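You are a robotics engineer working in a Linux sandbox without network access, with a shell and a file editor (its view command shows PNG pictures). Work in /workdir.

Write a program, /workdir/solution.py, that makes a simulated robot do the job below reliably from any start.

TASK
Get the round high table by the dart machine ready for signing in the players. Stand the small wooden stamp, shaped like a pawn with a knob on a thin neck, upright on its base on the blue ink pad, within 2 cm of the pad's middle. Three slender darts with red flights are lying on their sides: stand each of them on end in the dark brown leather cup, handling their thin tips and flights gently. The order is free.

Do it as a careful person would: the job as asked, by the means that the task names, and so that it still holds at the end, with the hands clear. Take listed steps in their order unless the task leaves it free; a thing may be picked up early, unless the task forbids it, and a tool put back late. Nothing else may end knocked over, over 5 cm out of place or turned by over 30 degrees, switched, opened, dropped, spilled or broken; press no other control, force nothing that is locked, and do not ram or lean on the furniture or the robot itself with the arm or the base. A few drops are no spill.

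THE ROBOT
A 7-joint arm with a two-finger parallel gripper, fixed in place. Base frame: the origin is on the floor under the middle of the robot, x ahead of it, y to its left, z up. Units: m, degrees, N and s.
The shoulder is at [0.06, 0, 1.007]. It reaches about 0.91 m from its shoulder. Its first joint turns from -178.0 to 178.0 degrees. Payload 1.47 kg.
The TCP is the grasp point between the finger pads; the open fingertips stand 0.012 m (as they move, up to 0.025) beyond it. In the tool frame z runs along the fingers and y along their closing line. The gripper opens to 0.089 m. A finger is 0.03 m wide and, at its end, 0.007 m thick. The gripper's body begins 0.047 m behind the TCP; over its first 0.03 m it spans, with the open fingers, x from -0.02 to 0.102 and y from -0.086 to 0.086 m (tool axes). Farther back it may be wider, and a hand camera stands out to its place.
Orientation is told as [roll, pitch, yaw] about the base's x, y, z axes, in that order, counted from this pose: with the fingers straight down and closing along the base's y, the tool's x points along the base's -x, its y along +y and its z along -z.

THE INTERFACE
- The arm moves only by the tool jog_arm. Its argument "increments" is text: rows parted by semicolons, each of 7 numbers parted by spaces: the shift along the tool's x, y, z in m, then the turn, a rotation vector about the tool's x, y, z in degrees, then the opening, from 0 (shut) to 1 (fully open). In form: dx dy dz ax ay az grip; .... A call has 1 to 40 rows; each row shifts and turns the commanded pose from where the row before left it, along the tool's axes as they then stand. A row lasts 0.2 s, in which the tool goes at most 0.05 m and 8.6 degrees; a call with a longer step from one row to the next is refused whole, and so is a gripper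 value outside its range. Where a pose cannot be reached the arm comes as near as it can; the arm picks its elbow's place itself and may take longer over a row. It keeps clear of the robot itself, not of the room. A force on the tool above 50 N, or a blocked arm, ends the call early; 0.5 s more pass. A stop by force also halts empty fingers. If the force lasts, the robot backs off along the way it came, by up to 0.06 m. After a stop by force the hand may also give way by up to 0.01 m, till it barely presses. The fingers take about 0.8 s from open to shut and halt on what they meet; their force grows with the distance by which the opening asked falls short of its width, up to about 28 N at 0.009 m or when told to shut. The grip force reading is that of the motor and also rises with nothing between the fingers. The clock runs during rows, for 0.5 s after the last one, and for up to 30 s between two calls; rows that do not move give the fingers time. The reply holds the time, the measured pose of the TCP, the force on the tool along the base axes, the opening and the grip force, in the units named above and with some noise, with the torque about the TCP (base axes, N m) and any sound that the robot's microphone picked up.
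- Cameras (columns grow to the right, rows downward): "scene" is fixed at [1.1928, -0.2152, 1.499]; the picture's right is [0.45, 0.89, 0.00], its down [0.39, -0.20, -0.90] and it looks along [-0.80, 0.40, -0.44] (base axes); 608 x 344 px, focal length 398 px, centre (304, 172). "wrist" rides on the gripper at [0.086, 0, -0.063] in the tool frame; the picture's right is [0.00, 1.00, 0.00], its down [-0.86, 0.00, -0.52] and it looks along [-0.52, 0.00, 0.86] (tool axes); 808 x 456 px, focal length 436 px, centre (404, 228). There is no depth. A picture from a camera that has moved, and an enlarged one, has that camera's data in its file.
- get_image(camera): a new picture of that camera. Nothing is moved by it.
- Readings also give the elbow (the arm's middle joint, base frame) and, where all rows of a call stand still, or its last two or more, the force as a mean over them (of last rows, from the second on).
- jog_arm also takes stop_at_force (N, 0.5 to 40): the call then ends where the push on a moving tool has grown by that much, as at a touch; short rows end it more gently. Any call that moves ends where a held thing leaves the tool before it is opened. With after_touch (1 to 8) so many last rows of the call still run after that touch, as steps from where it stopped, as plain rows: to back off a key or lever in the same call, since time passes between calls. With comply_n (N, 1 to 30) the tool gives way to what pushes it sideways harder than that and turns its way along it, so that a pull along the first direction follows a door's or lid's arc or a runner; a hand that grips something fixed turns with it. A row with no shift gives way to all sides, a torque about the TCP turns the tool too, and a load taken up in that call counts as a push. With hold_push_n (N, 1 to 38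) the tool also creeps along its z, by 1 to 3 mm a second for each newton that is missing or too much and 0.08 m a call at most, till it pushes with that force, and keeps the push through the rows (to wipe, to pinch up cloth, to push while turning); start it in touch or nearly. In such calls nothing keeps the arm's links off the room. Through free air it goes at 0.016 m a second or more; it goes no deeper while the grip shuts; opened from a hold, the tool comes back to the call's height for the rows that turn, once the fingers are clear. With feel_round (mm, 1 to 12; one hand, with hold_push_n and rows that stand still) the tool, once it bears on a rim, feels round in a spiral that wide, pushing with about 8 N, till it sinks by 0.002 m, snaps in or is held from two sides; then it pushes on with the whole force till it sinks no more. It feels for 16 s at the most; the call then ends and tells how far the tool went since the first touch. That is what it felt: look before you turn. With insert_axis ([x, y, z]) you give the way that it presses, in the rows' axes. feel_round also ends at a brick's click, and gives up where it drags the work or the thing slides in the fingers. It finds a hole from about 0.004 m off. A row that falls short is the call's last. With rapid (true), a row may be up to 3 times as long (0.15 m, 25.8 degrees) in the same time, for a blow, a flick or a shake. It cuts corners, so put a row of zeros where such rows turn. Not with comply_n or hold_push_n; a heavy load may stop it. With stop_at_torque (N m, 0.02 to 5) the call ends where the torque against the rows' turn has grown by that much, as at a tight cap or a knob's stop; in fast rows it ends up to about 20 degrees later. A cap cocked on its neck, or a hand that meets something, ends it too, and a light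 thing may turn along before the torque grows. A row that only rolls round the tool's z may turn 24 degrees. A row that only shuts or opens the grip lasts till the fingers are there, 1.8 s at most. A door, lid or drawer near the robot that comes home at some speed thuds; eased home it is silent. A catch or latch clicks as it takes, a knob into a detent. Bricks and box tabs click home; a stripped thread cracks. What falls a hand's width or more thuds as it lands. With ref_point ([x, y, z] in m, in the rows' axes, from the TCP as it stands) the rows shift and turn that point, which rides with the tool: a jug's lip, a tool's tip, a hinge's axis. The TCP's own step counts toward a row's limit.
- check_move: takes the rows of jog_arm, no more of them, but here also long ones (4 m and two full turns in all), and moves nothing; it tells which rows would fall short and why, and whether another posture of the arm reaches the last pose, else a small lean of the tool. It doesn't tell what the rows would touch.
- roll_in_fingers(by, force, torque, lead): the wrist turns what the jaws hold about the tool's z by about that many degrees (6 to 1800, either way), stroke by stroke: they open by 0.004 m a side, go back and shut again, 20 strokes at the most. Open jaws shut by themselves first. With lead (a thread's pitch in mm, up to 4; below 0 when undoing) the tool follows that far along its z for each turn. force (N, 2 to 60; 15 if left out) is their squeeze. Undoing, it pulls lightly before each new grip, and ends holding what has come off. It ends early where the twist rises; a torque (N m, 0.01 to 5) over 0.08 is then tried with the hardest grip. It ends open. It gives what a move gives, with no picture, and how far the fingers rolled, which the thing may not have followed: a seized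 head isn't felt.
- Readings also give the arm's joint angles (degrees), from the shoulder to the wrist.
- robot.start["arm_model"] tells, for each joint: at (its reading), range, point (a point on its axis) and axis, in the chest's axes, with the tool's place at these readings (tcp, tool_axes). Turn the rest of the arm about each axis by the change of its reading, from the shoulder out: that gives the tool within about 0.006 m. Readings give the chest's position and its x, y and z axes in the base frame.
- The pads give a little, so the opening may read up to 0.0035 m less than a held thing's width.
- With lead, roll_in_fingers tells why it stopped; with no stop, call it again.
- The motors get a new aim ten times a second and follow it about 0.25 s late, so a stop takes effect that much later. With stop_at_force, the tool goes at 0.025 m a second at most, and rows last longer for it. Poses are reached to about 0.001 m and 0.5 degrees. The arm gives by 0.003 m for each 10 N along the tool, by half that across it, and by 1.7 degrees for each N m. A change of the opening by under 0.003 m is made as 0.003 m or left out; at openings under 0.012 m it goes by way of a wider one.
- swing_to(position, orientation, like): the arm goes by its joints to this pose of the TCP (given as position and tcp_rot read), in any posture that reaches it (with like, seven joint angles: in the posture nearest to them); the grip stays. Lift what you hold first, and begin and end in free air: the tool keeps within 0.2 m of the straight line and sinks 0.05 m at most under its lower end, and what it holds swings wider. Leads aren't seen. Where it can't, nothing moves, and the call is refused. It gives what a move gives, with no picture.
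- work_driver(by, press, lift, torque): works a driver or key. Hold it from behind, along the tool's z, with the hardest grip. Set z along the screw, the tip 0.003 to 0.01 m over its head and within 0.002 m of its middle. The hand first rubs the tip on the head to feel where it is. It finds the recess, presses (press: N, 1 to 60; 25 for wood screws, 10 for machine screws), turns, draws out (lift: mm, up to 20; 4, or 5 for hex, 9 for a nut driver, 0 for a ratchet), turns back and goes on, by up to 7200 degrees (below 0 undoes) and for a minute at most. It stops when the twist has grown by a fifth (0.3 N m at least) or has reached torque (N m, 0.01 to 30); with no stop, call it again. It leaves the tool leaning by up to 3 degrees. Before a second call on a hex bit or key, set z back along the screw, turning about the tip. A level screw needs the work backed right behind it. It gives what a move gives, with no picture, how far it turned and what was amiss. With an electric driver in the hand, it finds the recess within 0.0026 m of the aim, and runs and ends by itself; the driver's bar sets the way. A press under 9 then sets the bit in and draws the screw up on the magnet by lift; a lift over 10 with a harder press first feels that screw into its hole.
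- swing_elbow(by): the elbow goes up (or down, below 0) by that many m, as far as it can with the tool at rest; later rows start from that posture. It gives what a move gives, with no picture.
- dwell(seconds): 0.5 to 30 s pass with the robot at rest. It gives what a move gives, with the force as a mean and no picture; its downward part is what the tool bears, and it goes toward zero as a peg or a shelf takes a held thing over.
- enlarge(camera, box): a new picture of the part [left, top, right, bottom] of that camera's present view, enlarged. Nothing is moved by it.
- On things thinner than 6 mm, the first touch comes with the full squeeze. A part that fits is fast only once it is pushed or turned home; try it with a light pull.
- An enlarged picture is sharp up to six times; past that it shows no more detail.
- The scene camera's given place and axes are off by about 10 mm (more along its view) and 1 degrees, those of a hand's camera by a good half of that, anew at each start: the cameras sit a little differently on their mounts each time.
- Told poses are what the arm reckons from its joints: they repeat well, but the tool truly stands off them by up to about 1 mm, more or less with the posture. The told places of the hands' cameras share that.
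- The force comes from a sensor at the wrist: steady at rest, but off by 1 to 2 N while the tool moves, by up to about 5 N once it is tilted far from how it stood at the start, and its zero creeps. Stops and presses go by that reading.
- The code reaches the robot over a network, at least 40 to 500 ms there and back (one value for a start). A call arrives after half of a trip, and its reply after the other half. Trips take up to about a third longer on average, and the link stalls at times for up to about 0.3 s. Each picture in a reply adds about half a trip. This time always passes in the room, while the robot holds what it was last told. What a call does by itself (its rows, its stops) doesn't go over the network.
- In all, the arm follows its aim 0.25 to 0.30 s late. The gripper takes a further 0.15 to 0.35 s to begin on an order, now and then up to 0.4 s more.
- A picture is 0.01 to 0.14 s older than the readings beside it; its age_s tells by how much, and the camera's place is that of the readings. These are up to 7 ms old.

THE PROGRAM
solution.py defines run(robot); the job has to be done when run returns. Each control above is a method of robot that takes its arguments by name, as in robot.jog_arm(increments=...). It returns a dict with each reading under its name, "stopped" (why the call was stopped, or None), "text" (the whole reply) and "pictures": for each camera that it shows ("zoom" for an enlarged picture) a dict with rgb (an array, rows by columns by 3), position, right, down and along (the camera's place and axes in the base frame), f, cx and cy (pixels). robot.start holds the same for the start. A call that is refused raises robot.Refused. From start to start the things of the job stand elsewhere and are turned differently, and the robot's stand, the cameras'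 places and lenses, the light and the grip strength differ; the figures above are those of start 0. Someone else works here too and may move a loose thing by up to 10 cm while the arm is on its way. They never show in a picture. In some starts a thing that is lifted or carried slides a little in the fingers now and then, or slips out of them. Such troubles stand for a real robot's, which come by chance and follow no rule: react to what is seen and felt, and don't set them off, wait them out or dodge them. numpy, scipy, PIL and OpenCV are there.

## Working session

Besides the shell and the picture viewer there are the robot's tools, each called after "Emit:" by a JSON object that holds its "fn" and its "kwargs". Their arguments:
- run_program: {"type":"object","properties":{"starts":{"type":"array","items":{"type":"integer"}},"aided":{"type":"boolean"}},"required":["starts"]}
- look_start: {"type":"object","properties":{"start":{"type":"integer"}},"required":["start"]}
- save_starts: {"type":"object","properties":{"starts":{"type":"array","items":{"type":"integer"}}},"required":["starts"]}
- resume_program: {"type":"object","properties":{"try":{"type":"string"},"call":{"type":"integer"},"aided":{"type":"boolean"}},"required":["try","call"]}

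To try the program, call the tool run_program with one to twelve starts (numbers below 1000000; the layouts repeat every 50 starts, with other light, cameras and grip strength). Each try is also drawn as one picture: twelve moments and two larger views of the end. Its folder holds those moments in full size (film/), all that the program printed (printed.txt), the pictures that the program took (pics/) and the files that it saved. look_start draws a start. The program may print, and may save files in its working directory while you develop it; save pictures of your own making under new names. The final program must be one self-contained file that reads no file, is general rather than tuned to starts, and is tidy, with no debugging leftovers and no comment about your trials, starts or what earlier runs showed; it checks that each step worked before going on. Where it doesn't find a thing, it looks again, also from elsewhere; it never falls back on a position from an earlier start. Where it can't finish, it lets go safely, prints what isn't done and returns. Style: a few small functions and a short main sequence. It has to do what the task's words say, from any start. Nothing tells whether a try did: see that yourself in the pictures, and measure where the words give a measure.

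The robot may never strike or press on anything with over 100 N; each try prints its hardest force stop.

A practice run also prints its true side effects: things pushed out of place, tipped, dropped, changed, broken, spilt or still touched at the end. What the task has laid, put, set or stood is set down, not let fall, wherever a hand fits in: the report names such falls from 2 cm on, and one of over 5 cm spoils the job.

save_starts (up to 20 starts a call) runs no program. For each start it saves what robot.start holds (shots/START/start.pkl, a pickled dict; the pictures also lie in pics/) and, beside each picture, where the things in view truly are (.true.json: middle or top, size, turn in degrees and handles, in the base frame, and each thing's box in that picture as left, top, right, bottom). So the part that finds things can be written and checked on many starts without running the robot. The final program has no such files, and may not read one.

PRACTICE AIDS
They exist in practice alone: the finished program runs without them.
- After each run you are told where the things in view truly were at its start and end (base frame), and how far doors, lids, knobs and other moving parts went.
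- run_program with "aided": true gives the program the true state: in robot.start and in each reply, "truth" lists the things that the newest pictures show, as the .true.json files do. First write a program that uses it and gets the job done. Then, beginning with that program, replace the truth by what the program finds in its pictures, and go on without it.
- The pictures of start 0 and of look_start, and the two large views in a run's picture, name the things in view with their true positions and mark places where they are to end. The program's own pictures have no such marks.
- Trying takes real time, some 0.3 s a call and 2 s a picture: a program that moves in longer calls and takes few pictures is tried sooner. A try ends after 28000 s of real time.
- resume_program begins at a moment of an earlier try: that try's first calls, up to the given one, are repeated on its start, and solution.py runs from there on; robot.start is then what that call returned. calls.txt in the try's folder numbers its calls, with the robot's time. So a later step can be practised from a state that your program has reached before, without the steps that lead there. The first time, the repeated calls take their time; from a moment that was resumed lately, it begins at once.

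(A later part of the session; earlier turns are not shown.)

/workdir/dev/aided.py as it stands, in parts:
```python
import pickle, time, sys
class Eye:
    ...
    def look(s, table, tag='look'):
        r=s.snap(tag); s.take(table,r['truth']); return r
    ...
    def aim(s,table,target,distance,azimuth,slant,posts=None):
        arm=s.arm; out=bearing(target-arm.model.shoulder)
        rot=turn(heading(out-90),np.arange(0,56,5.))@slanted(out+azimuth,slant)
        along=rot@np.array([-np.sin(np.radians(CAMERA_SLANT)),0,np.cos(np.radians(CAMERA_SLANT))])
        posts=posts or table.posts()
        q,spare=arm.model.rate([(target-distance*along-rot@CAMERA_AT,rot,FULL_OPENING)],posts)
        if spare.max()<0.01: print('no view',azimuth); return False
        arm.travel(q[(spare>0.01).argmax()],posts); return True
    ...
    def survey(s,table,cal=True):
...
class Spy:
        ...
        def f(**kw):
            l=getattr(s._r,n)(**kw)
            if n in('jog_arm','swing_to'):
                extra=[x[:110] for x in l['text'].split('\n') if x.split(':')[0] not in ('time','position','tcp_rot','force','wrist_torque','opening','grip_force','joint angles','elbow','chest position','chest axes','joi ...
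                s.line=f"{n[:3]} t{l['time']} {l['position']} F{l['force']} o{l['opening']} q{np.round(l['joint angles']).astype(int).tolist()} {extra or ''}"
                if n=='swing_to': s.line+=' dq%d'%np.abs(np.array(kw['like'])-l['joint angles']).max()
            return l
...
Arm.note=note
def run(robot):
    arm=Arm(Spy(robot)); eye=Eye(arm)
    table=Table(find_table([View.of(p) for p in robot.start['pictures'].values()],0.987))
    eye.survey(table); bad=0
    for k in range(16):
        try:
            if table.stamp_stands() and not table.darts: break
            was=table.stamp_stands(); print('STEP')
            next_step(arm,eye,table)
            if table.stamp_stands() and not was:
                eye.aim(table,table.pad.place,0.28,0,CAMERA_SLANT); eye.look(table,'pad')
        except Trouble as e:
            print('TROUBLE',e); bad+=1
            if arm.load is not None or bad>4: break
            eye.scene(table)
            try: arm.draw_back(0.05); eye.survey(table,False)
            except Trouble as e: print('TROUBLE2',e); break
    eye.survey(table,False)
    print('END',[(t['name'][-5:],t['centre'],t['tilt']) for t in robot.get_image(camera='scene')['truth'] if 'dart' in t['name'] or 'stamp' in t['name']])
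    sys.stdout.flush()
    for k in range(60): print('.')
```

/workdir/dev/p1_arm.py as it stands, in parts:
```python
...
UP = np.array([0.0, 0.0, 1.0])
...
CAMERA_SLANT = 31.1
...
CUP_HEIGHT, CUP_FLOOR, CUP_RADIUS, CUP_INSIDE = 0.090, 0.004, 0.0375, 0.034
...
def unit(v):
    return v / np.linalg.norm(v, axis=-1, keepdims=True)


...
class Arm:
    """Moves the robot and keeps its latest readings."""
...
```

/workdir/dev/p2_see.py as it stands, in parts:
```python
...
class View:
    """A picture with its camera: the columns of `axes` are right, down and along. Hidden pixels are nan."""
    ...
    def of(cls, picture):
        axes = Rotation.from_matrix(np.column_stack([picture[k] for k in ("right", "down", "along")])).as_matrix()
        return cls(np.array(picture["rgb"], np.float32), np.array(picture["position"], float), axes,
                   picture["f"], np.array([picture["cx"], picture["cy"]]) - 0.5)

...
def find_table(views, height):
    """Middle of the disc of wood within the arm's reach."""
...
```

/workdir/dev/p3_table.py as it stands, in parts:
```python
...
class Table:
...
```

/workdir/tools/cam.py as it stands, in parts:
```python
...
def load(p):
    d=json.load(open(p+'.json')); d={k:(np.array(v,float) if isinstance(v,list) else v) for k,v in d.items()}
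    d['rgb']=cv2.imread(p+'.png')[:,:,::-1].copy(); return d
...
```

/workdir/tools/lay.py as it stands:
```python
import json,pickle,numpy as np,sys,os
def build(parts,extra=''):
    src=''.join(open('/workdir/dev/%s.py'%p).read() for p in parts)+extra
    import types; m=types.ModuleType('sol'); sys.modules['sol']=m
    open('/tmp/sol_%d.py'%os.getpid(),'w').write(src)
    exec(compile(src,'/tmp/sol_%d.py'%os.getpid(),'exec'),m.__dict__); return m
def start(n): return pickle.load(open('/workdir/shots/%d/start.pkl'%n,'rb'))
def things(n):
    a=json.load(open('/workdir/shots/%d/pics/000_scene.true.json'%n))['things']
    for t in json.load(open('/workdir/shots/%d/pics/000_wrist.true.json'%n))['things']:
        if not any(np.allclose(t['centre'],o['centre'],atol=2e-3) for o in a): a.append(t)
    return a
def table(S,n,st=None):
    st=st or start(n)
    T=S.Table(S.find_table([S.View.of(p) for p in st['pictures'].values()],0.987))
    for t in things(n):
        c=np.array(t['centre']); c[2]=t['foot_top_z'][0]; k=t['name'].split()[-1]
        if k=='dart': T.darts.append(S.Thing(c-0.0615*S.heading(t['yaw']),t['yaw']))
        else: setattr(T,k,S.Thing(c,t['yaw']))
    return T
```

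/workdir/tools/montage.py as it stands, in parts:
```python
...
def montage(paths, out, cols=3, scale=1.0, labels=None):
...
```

```bash
cd /workdir && cat > tools/logs.py <<'E'
import pickle,glob,json,numpy as np,os
def entries(run):
    L=pickle.load(open(run+'/log.pkl','rb'))
    pics=sorted(glob.glob(run+'/pics/*_wrist.png'))[1:]
    for e,p in zip(L,pics): e['pic']=p[:-4]
    return L
E
python3 - <<'E'
import sys; sys.path.insert(0,'tools')
from logs import *; from montage import montage
L=entries('runs/007_start0')
sel=[e for e in L if 110<e['reading']['time']<145]
for e in sel: print(e['tag'],e['reading']['time'],e['pic'][-9:],[(t['centre'],t['yaw'],t['tilt'],t['size']) for t in e['reading']['truth'] if 'dart' in t['name'] and t['centre'][2]<1.02])
montage([e['pic']+'.png' for e in sel],'view/m.png',2,0.8,[e['reading']['time'] for e in sel])
E
grep -B12 -A3 "jog t125.3" runs/007_start0/printed.txt | sed 's/the commanded.*\]/]/; s/^ *//; s/stopped in row.*asked;/touch/' | cut -c1-150
```

```text
jog t105.2 [0.7179, 0.0352, 1.0211] F[-0.3, -0.1, -0.2] o0.0244 q[-4, 36, -1, 60, 20, 81, -85]  err [ 0.1 -0.4  0.5] 0.0
jog t106.7 [0.7179, 0.0353, 1.0211] F[-0.2, 0.0, -0.2] o0.0185 q[-4, 36, -1, 60, 20, 81, -85]  err [ 0.1 -0.3  0.5] 0.0
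jog t108.6 [0.7177, 0.0354, 1.0156] F[-0.3, 0.0, 0.7] o0.0185 q[-4, 36, -1, 61, 20, 80, -85] ['touch ] 0.0
jog t110.1 [0.7177, 0.0354, 1.0156] F[0.1, 0.0, -0.2] o0.0088 q[-4, 36, -1, 61, 20, 80, -85]  err [0. 0. 0.] 0.0
jog t111.3 [0.7078, 0.0347, 1.0416] F[-0.1, -0.2, -0.1] o0.0088 q[-4, 34, 0, 60, 20, 83, -84]  err [ 0.1 -0.2  1. ] 0.0
swi t113.4 [0.7234, 0.0349, 1.0413] F[-0.2, -0.1, -0.5] o0.0088 q[-1, 30, 0, 68, 14, 71, -52]  dq0 err [ 0.1 -0.7  0.4] 0.2
swi t115.1 [0.7387, 0.0368, 1.0405] F[-0.2, 0.3, -0.4] o0.0088 q[1, 26, 0, 76, 7, 58, -21]  dq0 err [-0.3 -0.3  0. ] 0.2
jog t118.9 [0.7383, 0.0373, 1.0156] F[-0.2, -0.1, 0.5] o0.0088 q[1, 26, 0, 80, 7, 55, -22] ['touch ] 0.1
jog t120.4 [0.7382, 0.0372, 1.0158] F[-0.1, -0.5, 0.3] o0.0176 q[1, 26, 0, 80, 7, 55, -22]  err [-0.1 -0.1  0.2] 0.0
jog t121.6 [0.7389, 0.037, 1.0414] F[-0.6, -0.4, 0.5] o0.0176 q[1, 26, 0, 76, 7, 59, -21]  err [ 0.6 -0.3  0.8] 0.1
STEP
swi t123.6 [0.5823, -0.003, 1.1657] F[0.0, 0.0, 0.3] o0.0176 q[-5, -19, -1, 122, 29, 38, -42]  dq0 err [-0.4  0.   0.1] 0.3
jog t125.3 [0.5826, -0.0028, 1.1655] F[-0.1, -0.2, -0.1] o0.0447 q[-5, -19, 0, 122, 29, 38, -42]  err [-0.1  0.2 -0.1] 0.2
jog t127.8 [0.6329, -0.0022, 1.0551] F[-0.2, -0.1, 0.0] o0.0447 q[1, -6, -3, 126, 43, 23, -56]  err [ 0.5 -0.5 -0.5] 0.2
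jog t129.8 [0.6859, 0.0173, 1.0283] F[-0.1, -0.2, 0.0] o0.0176 q[2, 6, -1, 117, 45, 19, -57]  err [ 0.3 -0.4  0.7] 0.2
jog t132.5 [0.6856, 0.0173, 1.0154] F[-0.2, -0.1, 0.7] o0.0176 q[2, 7, 0, 118, 48, 18, -60] ['touch ] 0.2Traceback (most recent call last):
  File "<stdin>", line 4, in <module>
KeyError: 'time'
```

View /workdir/view/m.png

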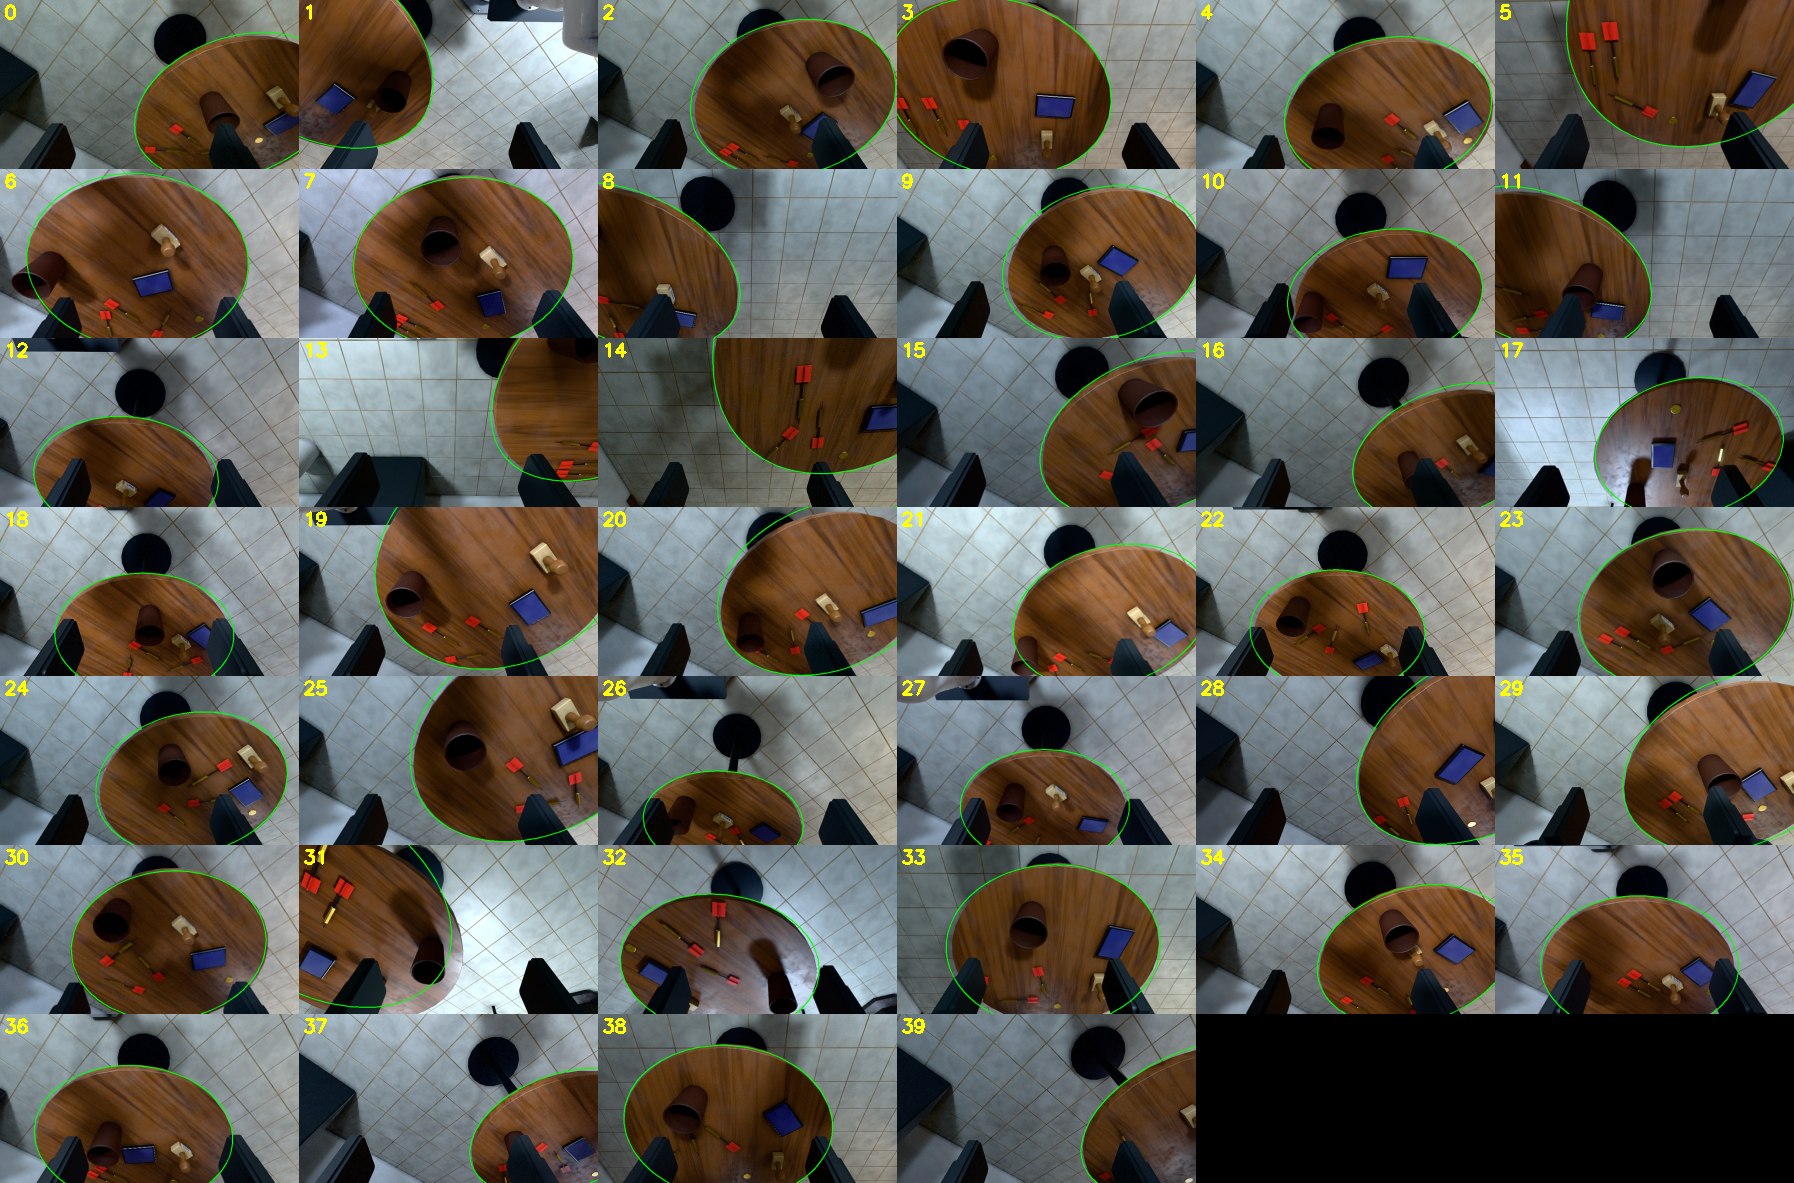

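```bash
cd /workdir && python3 - <<'E'
import sys; sys.path.insert(0,'tools')
from logs import *; from montage import montage
L=entries('runs/007_start0')
print(L[0]['reading'].keys())
sel=[e for e in L if 110<e['arm']['time']<145]
for e in sel: print(e['tag'],e['arm']['time'],e['pic'][-9:],[(t['centre'],t['yaw'],t['tilt'],t['size']) for t in e['reading']['truth'] if 'dart' in t['name'] and t['centre'][2]<1.02])
montage([e['pic']+'.png' for e in sel],'view/m1.png',2,0.7,[e['arm']['time'] for e in sel])
E
```

```text
dict_keys(['stopped', 'taken', 'truth'])
look 125.3 097_wrist [([0.717, 0.192, 0.992], 102.0, 0, [0.123, 0.03, 0.01]), ([0.703, 0.024, 0.992], -160.0, 0, [0.123, 0.03, 0.01])]
look 127.8 099_wrist [([0.717, 0.192, 0.992], 102.0, 0, [0.123, 0.03, 0.01]), ([0.757, 0.059, 0.992], -159.0, 16, [0.123, 0.03, 0.01])]
survey 140.9 109_wrist [([0.717, 0.192, 0.992], 102.0, 0, [0.123, 0.03, 0.01]), ([0.78, 0.074, 0.992], -159.0, 17, [0.123, 0.03, 0.01])]
survey 143.3 112_wrist [([0.717, 0.192, 0.992], 102.0, 0, [0.123, 0.03, 0.01]), ([0.78, 0.074, 0.992], -159.0, 17, [0.123, 0.03, 0.01])]
```

View /workdir/view/m1.png

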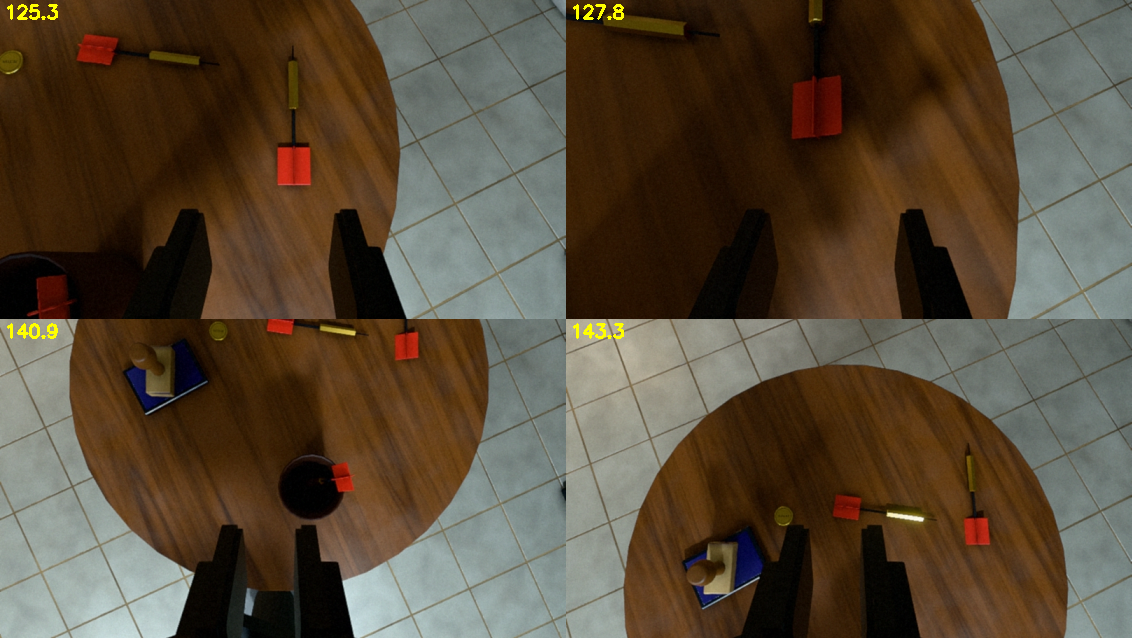

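```bash
cd /workdir && python3 - <<'E'
s=open('dev/aided.py').read()
s=s.replace("import pickle, time, sys","""import pickle, time, sys, builtins
_log=open('log.txt','w',buffering=1)
def print(*a): builtins.print(*a,file=_log)""")
s=s.replace("""    sys.stdout.flush()
    for k in range(60): print('.')
""","")
open('dev/aided.py','w').write(s)
a=s.index('def run(robot)')
open('dev/collect.py','w').write(s[:a]+'''def run(robot):
    arm=Arm(Spy(robot)); eye=Eye(arm)
    table=Table(find_table([View.of(p) for p in robot.start['pictures'].values()],0.987))
    eye.survey(table)
    eye.aim(table,table.cup.place+CUP_HEIGHT*UP,0.24,0,CAMERA_SLANT); eye.look(table,'cup')
    eye.aim(table,table.stamp.knob,0.22,0,15); eye.look(table,'stamp')
''')
E
cat dev/p1_arm.py dev/p2_see.py dev/p3_table.py dev/p5_job.py dev/collect.py > solution.py; python3 -c "import solution"; rm -f log.txt
```

```text
(no output)
```

Emit:
{"fn": "run_program", "kwargs": {"starts": [2,6,8,11,13,14,17,21,26,28,31,37], "aided": true}}

```text
start 2: the program ran to its end; ended at 28 s after 21 calls; force stops 0; side effects: none; picture: runs/008_start2/film.png
truly, at the start (base frame, m): rubber stamp middle [0.554, 0.16, 1.026], turned -135.0 degrees; ink pad middle [0.611, 0.256, 0.994], turned 144.0 degrees; soft-tip dart middle [0.789, 0.165, 0.992], turned 67.0 degrees; dice cup middle [0.398, 0.21, 1.032], turned 9.0 degrees; soft-tip dart middle [0.736, 0.018, 0.992], turned -130.0 degrees; soft-tip dart middle [0.767, -0.013, 0.992], turned -137.0 degrees
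truly, at the end (base frame, m): rubber stamp middle [0.554, 0.16, 1.026], turned -135.0 degrees; ink pad middle [0.611, 0.256, 0.994], turned 144.0 degrees; soft-tip dart middle [0.789, 0.165, 0.992], turned 67.0 degrees; dice cup middle [0.398, 0.21, 1.032], turned 9.0 degrees; soft-tip dart middle [0.736, 0.018, 0.992], turned -130.0 degrees; soft-tip dart middle [0.767, -0.013, 0.992], turned -137.0 degrees; brass token middle [0.761, 0.263, 0.988], turned 109.0 degrees

start 6: the program ran to its end; ended at 27 s after 21 calls; force stops 0; side effects: none; picture: runs/008_start6/film.png
truly, at the start (base frame, m): rubber stamp middle [0.387, 0.271, 1.026], turned -135.0 degrees; ink pad middle [0.524, 0.247, 0.994], turned 107.0 degrees; soft-tip dart middle [0.708, 0.277, 0.992], turned -17.0 degrees; dice cup middle [0.458, -0.006, 1.032], turned 167.0 degrees; soft-tip dart middle [0.635, 0.155, 0.992], turned -134.0 degrees; soft-tip dart middle [0.697, 0.101, 0.992], turned -178.0 degrees
truly, at the end (base frame, m): rubber stamp middle [0.387, 0.271, 1.026], turned -135.0 degrees; ink pad middle [0.524, 0.247, 0.994], turned 107.0 degrees; soft-tip dart middle [0.708, 0.277, 0.992], turned -17.0 degrees; dice cup middle [0.458, -0.006, 1.032], turned 167.0 degrees; soft-tip dart middle [0.635, 0.155, 0.992], turned -134.0 degrees; soft-tip dart middle [0.697, 0.101, 0.992], turned -178.0 degrees; brass token middle [0.679, 0.396, 0.988], turned 109.0 degrees

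start 8: the program ran to its end; ended at 29 s after 21 calls; force stops 0; side effects: none; picture: runs/008_start8/film.png
truly, at the start (base frame, m): rubber stamp middle [0.571, -0.197, 1.026], turned 180.0 degrees; ink pad middle [0.681, -0.186, 0.994], turned 74.0 degrees; soft-tip dart middle [0.616, -0.356, 0.992], turned -108.0 degrees; dice cup middle [0.376, -0.329, 1.032], turned 170.0 degrees; soft-tip dart middle [0.74, -0.417, 0.992], turned -8.0 degrees; soft-tip dart middle [0.66, -0.516, 0.992], turned 174.0 degrees
truly, at the end (base frame, m): rubber stamp middle [0.571, -0.197, 1.026], turned 180.0 degrees; ink pad middle [0.681, -0.186, 0.994], turned 74.0 degrees; soft-tip dart middle [0.616, -0.356, 0.992], turned -108.0 degrees; dice cup middle [0.376, -0.329, 1.032], turned 170.0 degrees; soft-tip dart middle [0.74, -0.417, 0.992], turned -8.0 degrees; soft-tip dart middle [0.66, -0.516, 0.992], turned 174.0 degrees; brass token middle [0.774, -0.289, 0.988], turned 64.0 degrees

start 11: the program ran to its end; ended at 27 s after 22 calls; force stops 0; side effects: none; picture: runs/008_start11/film.png
truly, at the start (base frame, m): rubber stamp middle [0.672, -0.176, 1.026], turned 180.0 degrees; ink pad middle [0.638, -0.082, 0.994], turned -101.0 degrees; soft-tip dart middle [0.738, -0.339, 0.992], turned -88.0 degrees; dice cup middle [0.495, -0.112, 1.032], turned -122.0 degrees; soft-tip dart middle [0.668, -0.336, 0.992], turned 107.0 degrees; soft-tip dart middle [0.543, -0.376, 0.992], turned -113.0 degrees
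truly, at the end (base frame, m): rubber stamp middle [0.672, -0.176, 1.026], turned 180.0 degrees; ink pad middle [0.638, -0.082, 0.994], turned -101.0 degrees; soft-tip dart middle [0.738, -0.339, 0.992], turned -88.0 degrees; dice cup middle [0.495, -0.112, 1.032], turned -122.0 degrees; soft-tip dart middle [0.668, -0.336, 0.992], turned 107.0 degrees; soft-tip dart middle [0.543, -0.376, 0.992], turned -113.0 degrees; brass token middle [0.774, -0.122, 0.988], turned 64.0 degrees

start 13: the program ran to its end; ended at 32 s after 22 calls; force stops 0; side effects: none; picture: runs/008_start13/film.png
truly, at the start (base frame, m): rubber stamp middle [0.3, 0.771, 1.026], turned -90.0 degrees; ink pad middle [0.17, 0.644, 0.994], turned -8.0 degrees; soft-tip dart middle [0.439, 0.605, 0.992], turned 82.0 degrees; dice cup middle [0.163, 0.457, 1.032], turned -33.0 degrees; soft-tip dart middle [0.513, 0.633, 0.992], turned -85.0 degrees; soft-tip dart middle [0.557, 0.633, 0.992], turned -92.0 degrees
truly, at the end (base frame, m): rubber stamp middle [0.3, 0.771, 1.026], turned -90.0 degrees; ink pad middle [0.17, 0.644, 0.994], turned -8.0 degrees; soft-tip dart middle [0.439, 0.605, 0.992], turned 82.0 degrees; dice cup middle [0.163, 0.457, 1.032], turned -33.0 degrees; soft-tip dart middle [0.513, 0.633, 0.992], turned -85.0 degrees; soft-tip dart middle [0.557, 0.633, 0.992], turned -92.0 degrees; brass token middle [0.357, 0.824, 0.988], turned 154.0 degrees

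start 14: the program ran to its end; ended at 26 s after 21 calls; force stops 0; side effects: none; picture: runs/008_start14/film.png
truly, at the start (base frame, m): rubber stamp middle [0.327, 0.513, 1.026], turned 180.0 degrees; ink pad middle [0.435, 0.513, 0.994], turned -86.0 degrees; soft-tip dart middle [0.472, 0.356, 0.992], turned 8.0 degrees; dice cup middle [0.169, 0.4, 1.032], turned 59.0 degrees; soft-tip dart middle [0.373, 0.294, 0.992], turned -175.0 degrees; soft-tip dart middle [0.52, 0.26, 0.992], turned 147.0 degrees
truly, at the end (base frame, m): rubber stamp middle [0.327, 0.513, 1.026], turned 180.0 degrees; ink pad middle [0.435, 0.513, 0.994], turned -86.0 degrees; soft-tip dart middle [0.472, 0.356, 0.992], turned 8.0 degrees; dice cup middle [0.169, 0.4, 1.032], turned 59.0 degrees; soft-tip dart middle [0.373, 0.294, 0.992], turned -175.0 degrees; soft-tip dart middle [0.52, 0.26, 0.992], turned 147.0 degrees; brass token middle [0.564, 0.45, 0.988], turned 64.0 degrees

start 17: the program ran to its end; ended at 24 s after 21 calls; force stops 0; side effects: none; picture: runs/008_start17/film.png
truly, at the start (base frame, m): rubber stamp middle [0.685, 0.091, 1.026], turned 0.0 degrees; ink pad middle [0.586, 0.024, 0.994], turned 0.0 degrees; soft-tip dart middle [0.507, 0.194, 0.992], turned 113.0 degrees; dice cup middle [0.754, -0.064, 1.032], turned 30.0 degrees; soft-tip dart middle [0.62, 0.206, 0.992], turned 5.0 degrees; soft-tip dart middle [0.624, 0.333, 0.992], turned 68.0 degrees; brass token middle [0.429, 0.05, 0.988], turned -116.0 degrees
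truly, at the end (base frame, m): rubber stamp middle [0.685, 0.091, 1.026], turned 0.0 degrees; ink pad middle [0.586, 0.024, 0.994], turned 0.0 degrees; soft-tip dart middle [0.507, 0.194, 0.992], turned 113.0 degrees; dice cup middle [0.754, -0.064, 1.032], turned 30.0 degrees; soft-tip dart middle [0.62, 0.206, 0.992], turned 5.0 degrees; soft-tip dart middle [0.624, 0.333, 0.992], turned 68.0 degrees; brass token middle [0.429, 0.05, 0.988], turned -116.0 degrees

start 21: the program ran to its end; ended at 28 s after 21 calls; force stops 0; side effects: none; picture: runs/008_start21/film.png
truly, at the start (base frame, m): rubber stamp middle [0.524, 0.274, 1.026], turned -135.0 degrees; ink pad middle [0.595, 0.39, 0.994], turned -126.0 degrees; soft-tip dart middle [0.71, 0.21, 0.992], turned 66.0 degrees; dice cup middle [0.639, -0.049, 1.032], turned 46.0 degrees; soft-tip dart middle [0.733, 0.091, 0.992], turned -130.0 degrees; soft-tip dart middle [0.805, 0.048, 0.992], turned -161.0 degrees
truly, at the end (base frame, m): rubber stamp middle [0.524, 0.274, 1.026], turned -135.0 degrees; ink pad middle [0.595, 0.39, 0.994], turned -126.0 degrees; soft-tip dart middle [0.71, 0.21, 0.992], turned 66.0 degrees; dice cup middle [0.639, -0.049, 1.032], turned 46.0 degrees; soft-tip dart middle [0.733, 0.091, 0.992], turned -130.0 degrees; soft-tip dart middle [0.805, 0.048, 0.992], turned -161.0 degrees; brass token middle [0.758, 0.337, 0.988], turned 109.0 degrees

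start 26: the program ran to its end; ended at 26 s after 20 calls; force stops 0; side effects: none; picture: runs/008_start26/film.png
truly, at the start (base frame, m): rubber stamp middle [0.506, 0.216, 1.026], turned -135.0 degrees; ink pad middle [0.583, 0.365, 0.994], turned -135.0 degrees; soft-tip dart middle [0.614, 0.268, 0.992], turned -161.0 degrees; dice cup middle [0.437, 0.099, 1.032], turned 146.0 degrees; soft-tip dart middle [0.644, 0.19, 0.992], turned -137.0 degrees; soft-tip dart middle [0.794, 0.274, 0.992], turned 34.0 degrees
truly, at the end (base frame, m): rubber stamp middle [0.506, 0.216, 1.026], turned -135.0 degrees; ink pad middle [0.583, 0.365, 0.994], turned -135.0 degrees; soft-tip dart middle [0.614, 0.268, 0.992], turned -161.0 degrees; dice cup middle [0.437, 0.099, 1.032], turned 146.0 degrees; soft-tip dart middle [0.644, 0.19, 0.992], turned -137.0 degrees; soft-tip dart middle [0.794, 0.274, 0.992], turned 34.0 degrees; brass token middle [0.677, 0.417, 0.988], turned 109.0 degrees

start 28: the program ran to its end; ended at 36 s after 22 calls; force stops 0; side effects: none; picture: runs/008_start28/film.png
truly, at the start (base frame, m): rubber stamp middle [0.604, 0.372, 1.026], turned -135.0 degrees; ink pad middle [0.535, 0.26, 0.994], turned -22.0 degrees; soft-tip dart middle [0.794, 0.289, 0.992], turned 62.0 degrees; dice cup middle [0.414, 0.328, 1.032], turned -68.0 degrees; soft-tip dart middle [0.706, 0.165, 0.992], turned -156.0 degrees; soft-tip dart middle [0.778, 0.117, 0.992], turned -137.0 degrees
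truly, at the end (base frame, m): rubber stamp middle [0.604, 0.372, 1.026], turned -135.0 degrees; ink pad middle [0.535, 0.26, 0.994], turned -22.0 degrees; soft-tip dart middle [0.794, 0.289, 0.992], turned 62.0 degrees; dice cup middle [0.414, 0.328, 1.032], turned -68.0 degrees; soft-tip dart middle [0.706, 0.165, 0.992], turned -156.0 degrees; soft-tip dart middle [0.778, 0.117, 0.992], turned -137.0 degrees; brass token middle [0.772, 0.393, 0.988], turned 109.0 degrees

start 31: the program ran to its end; ended at 30 s after 22 calls; force stops 0; side effects: none; picture: runs/008_start31/film.png
truly, at the start (base frame, m): rubber stamp middle [0.682, -0.204, 1.026], turned 45.0 degrees; ink pad middle [0.617, -0.349, 0.994], turned 137.0 degrees; soft-tip dart middle [0.44, -0.366, 0.992], turned 123.0 degrees; dice cup middle [0.569, -0.028, 1.032], turned 69.0 degrees; soft-tip dart middle [0.442, -0.234, 0.992], turned 139.0 degrees; soft-tip dart middle [0.363, -0.243, 0.992], turned -40.0 degrees
truly, at the end (base frame, m): rubber stamp middle [0.682, -0.204, 1.026], turned 45.0 degrees; ink pad middle [0.617, -0.349, 0.994], turned 137.0 degrees; soft-tip dart middle [0.44, -0.366, 0.992], turned 123.0 degrees; dice cup middle [0.569, -0.028, 1.032], turned 69.0 degrees; soft-tip dart middle [0.442, -0.234, 0.992], turned 139.0 degrees; soft-tip dart middle [0.363, -0.243, 0.992], turned -40.0 degrees; brass token middle [0.467, -0.453, 0.988], turned -71.0 degrees

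start 37: the program ran to its end; ended at 26 s after 21 calls; force stops 0; side effects: none; picture: runs/008_start37/film.png
truly, at the start (base frame, m): rubber stamp middle [0.561, 0.366, 1.026], turned -135.0 degrees; ink pad middle [0.639, 0.304, 0.994], turned 46.0 degrees; soft-tip dart middle [0.713, 0.272, 0.992], turned 37.0 degrees; dice cup middle [0.59, 0.074, 1.032], turned 40.0 degrees; soft-tip dart middle [0.669, 0.151, 0.992], turned 148.0 degrees; soft-tip dart middle [0.785, 0.074, 0.992], turned -164.0 degrees
truly, at the end (base frame, m): rubber stamp middle [0.561, 0.366, 1.026], turned -135.0 degrees; ink pad middle [0.639, 0.304, 0.994], turned 46.0 degrees; soft-tip dart middle [0.713, 0.272, 0.992], turned 37.0 degrees; dice cup middle [0.59, 0.074, 1.032], turned 40.0 degrees; soft-tip dart middle [0.669, 0.151, 0.992], turned 148.0 degrees; soft-tip dart middle [0.785, 0.074, 0.992], turned -164.0 degrees; brass token middle [0.782, 0.429, 0.988], turned 109.0 degrees
```

```bash
cd /workdir && python3 - <<'E'
import sys; sys.path.insert(0,'tools')
from logs import *; from montage import montage
ims=[];lab=[]
for n in (17,31,13,14):
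    L=entries('runs/008_start%d'%n)
    for e in L[:7]: ims.append(e['pic']+'.png'); lab.append('%d %s'%(n,e['tag']))
    while len(ims)%8: ims.append(np.zeros((456,808,3),np.uint8)); lab.append('')
montage(ims,'view/m1.png',4,0.55,lab)
E
```

```text
(no output)
```

View /workdir/view/m1.png

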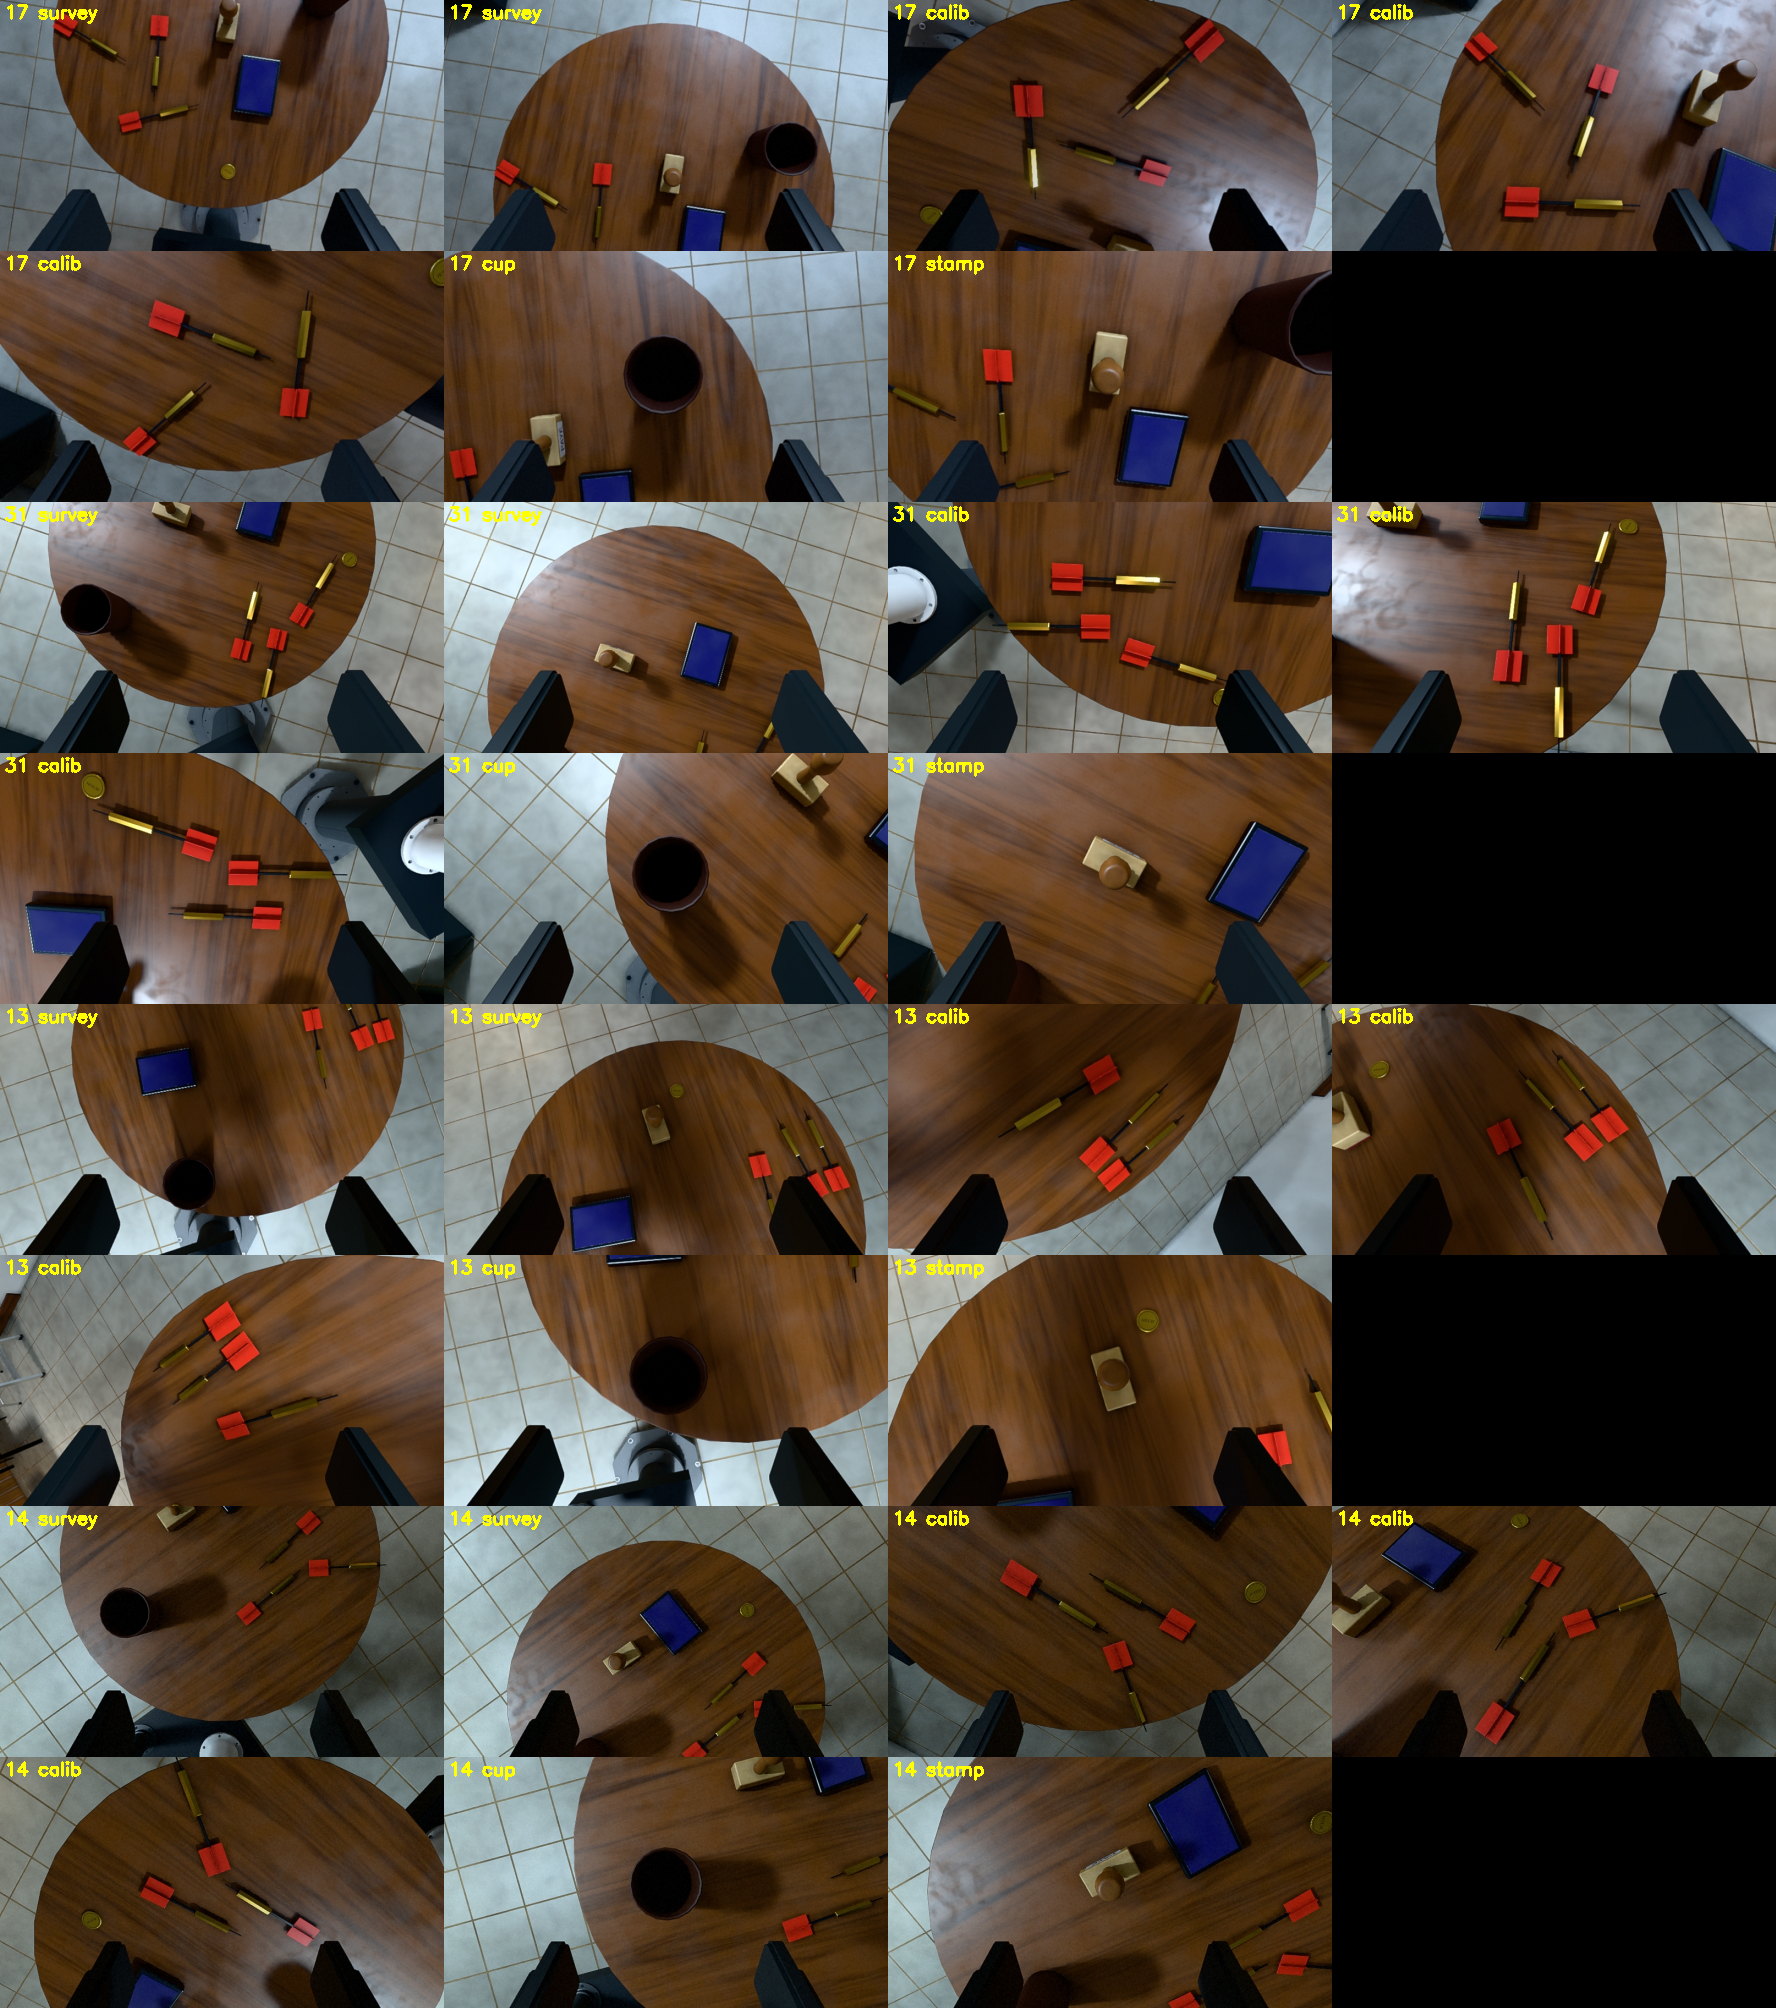

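```bash
cd /workdir && cat > /tmp/t4.py <<'E'
import sys; sys.path.insert(0,'/workdir/tools')
from lay import *; from logs import *; from montage import montage
S=build(['p1_arm','p2_see','p3_table'])
ims=[]
for run in sorted(glob.glob('runs/00[67]_*')):
    for e in entries(run):
        if e['load'] is not None and len(e['load'])==9:
            p=np.array(e['arm']['position']); R=S.Rotation.from_euler('xyz',e['arm']['tcp_rot'],degrees=True).as_matrix()@S.FINGERS_DOWN
            L=p+e['load']@R.T; c=L[4]; ax=S.unit(L[-1]-L[0])
            t=[t for t in e['reading']['truth'] if 'dart' in t['name'] and t['centre'][2]>1.1]
            if t: print(run[5:],e['pic'][-9:-6],((np.array(t[0]['centre'])-c)@R*1000).round(1),t[0]['tilt'],round(90-np.degrees(np.arccos(ax[2]))),e['arm']['opening'])
            if '007_start1' in run or '007_start32' in run: ims.append(e['pic']+'.png')
montage(ims[:12],'view/m1.png',3,0.6)
E
python3 /tmp/t4.py
```

```text
006_start0 065 [-0.9 -0.5  0.5] 78 78 0.0036
006_start0 068 [ 0.1 -1.   1. ] 78 78 0.0036
006_start0 114 [ 2.9  0.1 -2.9] 79 78 0.0036
006_start0 117 [ 2.2  0.6 -2. ] 79 78 0.0036
006_start1 075 [-0.6  0.7 -0.2] 78 78 0.0036
006_start1 077 [-0.1  0.2 -0.7] 78 78 0.0036
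006_start1 107 [0.2 0.1 0.3] 78 78 0.0036
006_start1 110 [-0.2  0.2  0.1] 78 78 0.0036
007_start0 057 [0.3 0.1 1. ] 78 78 0.0036
007_start0 059 [-0.1 -0.5  1. ] 78 78 0.0036
007_start0 176 [1.2 0.  0.2] 78 78 0.0036
007_start0 178 [ 1.9 -0.4  0.1] 78 78 0.0036
007_start0 220 [ 4.1 -0.9 -2.6] 79 78 0.0036
007_start0 222 [ 4.7 -0.7 -1.3] 79 78 0.0036
007_start1 096 [ 2.4 -0.7 -2.8] 81 78 0.0036
007_start1 098 [ 2.3 -0.6 -2.3] 81 78 0.0036
007_start1 140 [ 3.   0.1 -2.4] 79 78 0.0036
007_start1 143 [ 3.2 -0.2 -2.4] 79 78 0.0036
007_start1 209 [ 3.3 -0.2 -2.6] 79 78 0.0036
007_start1 211 [ 3.1  0.2 -2.7] 79 78 0.0036
007_start10 113 [ 4.4  0.7 -8.1] 99 78 0.0035
007_start10 115 [ 5.1  0.8 -8. ] 98 78 0.0035
007_start10 181 [ 1.  -0.2 -0.4] 78 78 0.0035
007_start10 183 [ 1.2 -0.  -0.9] 78 78 0.0035
007_start32 055 [ 1.5 -0.5  0.9] 78 78 0.0035
007_start32 057 [ 1.3 -0.6  0.5] 78 78 0.0035
007_start32 109 [ 0.9 -0.   1.9] 78 78 0.0035
007_start32 112 [ 1.5 -0.3  0.7] 78 78 0.0035
007_start32 161 [2.3 0.4 1.2] 78 78 0.0035
007_start32 163 [ 1.5 -0.4  0.3] 78 78 0.0035
```

View /workdir/view/m1.png

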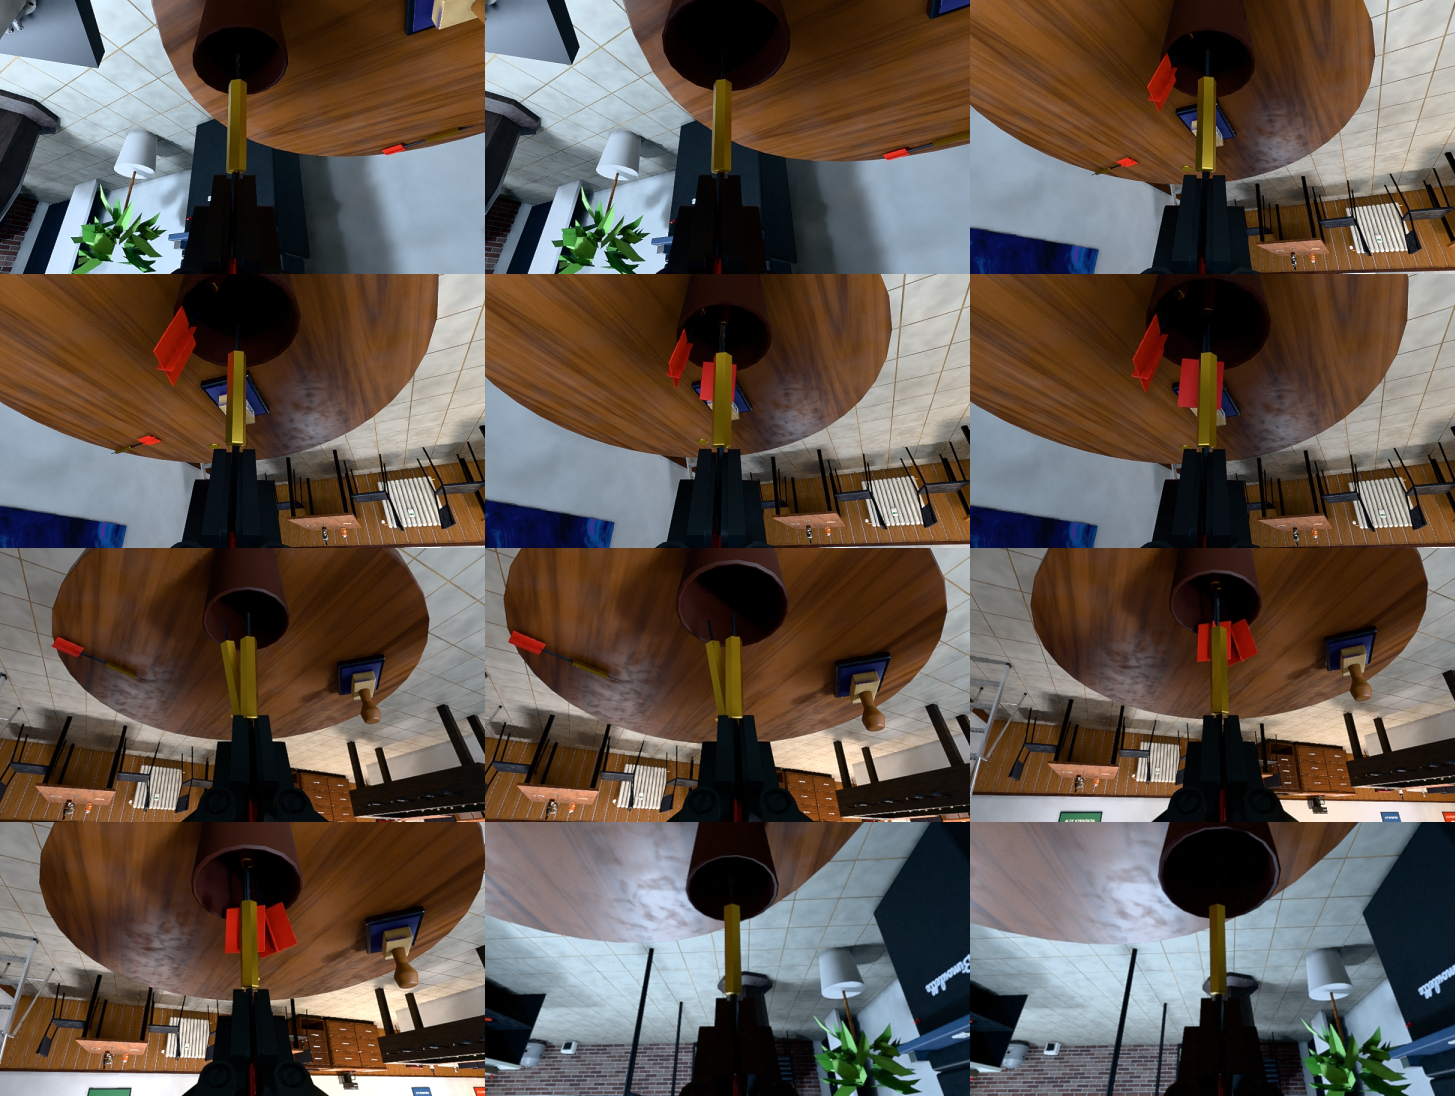

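```bash
cd /workdir && cat > /tmp/t5.py <<'E'
import sys; sys.path.insert(0,'/workdir/tools')
from logs import *; from montage import montage; import cv2
pick=[('008_start17',2),('008_start17',3),('008_start14',1),('008_start14',4),('008_start13',1),('008_start31',0),('007_start32',3),('007_start1',2)]
ims=[]
for r,k in pick:
    im=cv2.imread(entries('runs/'+r)[k]['pic']+'.png'); f=cv2.GaussianBlur(im.astype(np.float32),(0,0),0.8); B,G,R=[f[...,i] for i in range(3)]
    hue=np.degrees(np.arctan2(np.sqrt(3)*(G-B),2*R-G-B)); sat=(f.max(2)-f.min(2))/(f.max(2)+10)
    cm=lambda x,a,b:cv2.applyColorMap((np.clip((x-a)/(b-a),0,1)*255).astype(np.uint8),cv2.COLORMAP_TURBO)
    ims+=[im,cm(hue,-10,60),cm(np.log((R+8)/(G+8)),0,1.6),cm(np.log(f.max(2)+4),2,5.5)]
montage(ims,'view/m1.png',4,0.55)
E
python3 /tmp/t5.py
```

```text
(no output)
```

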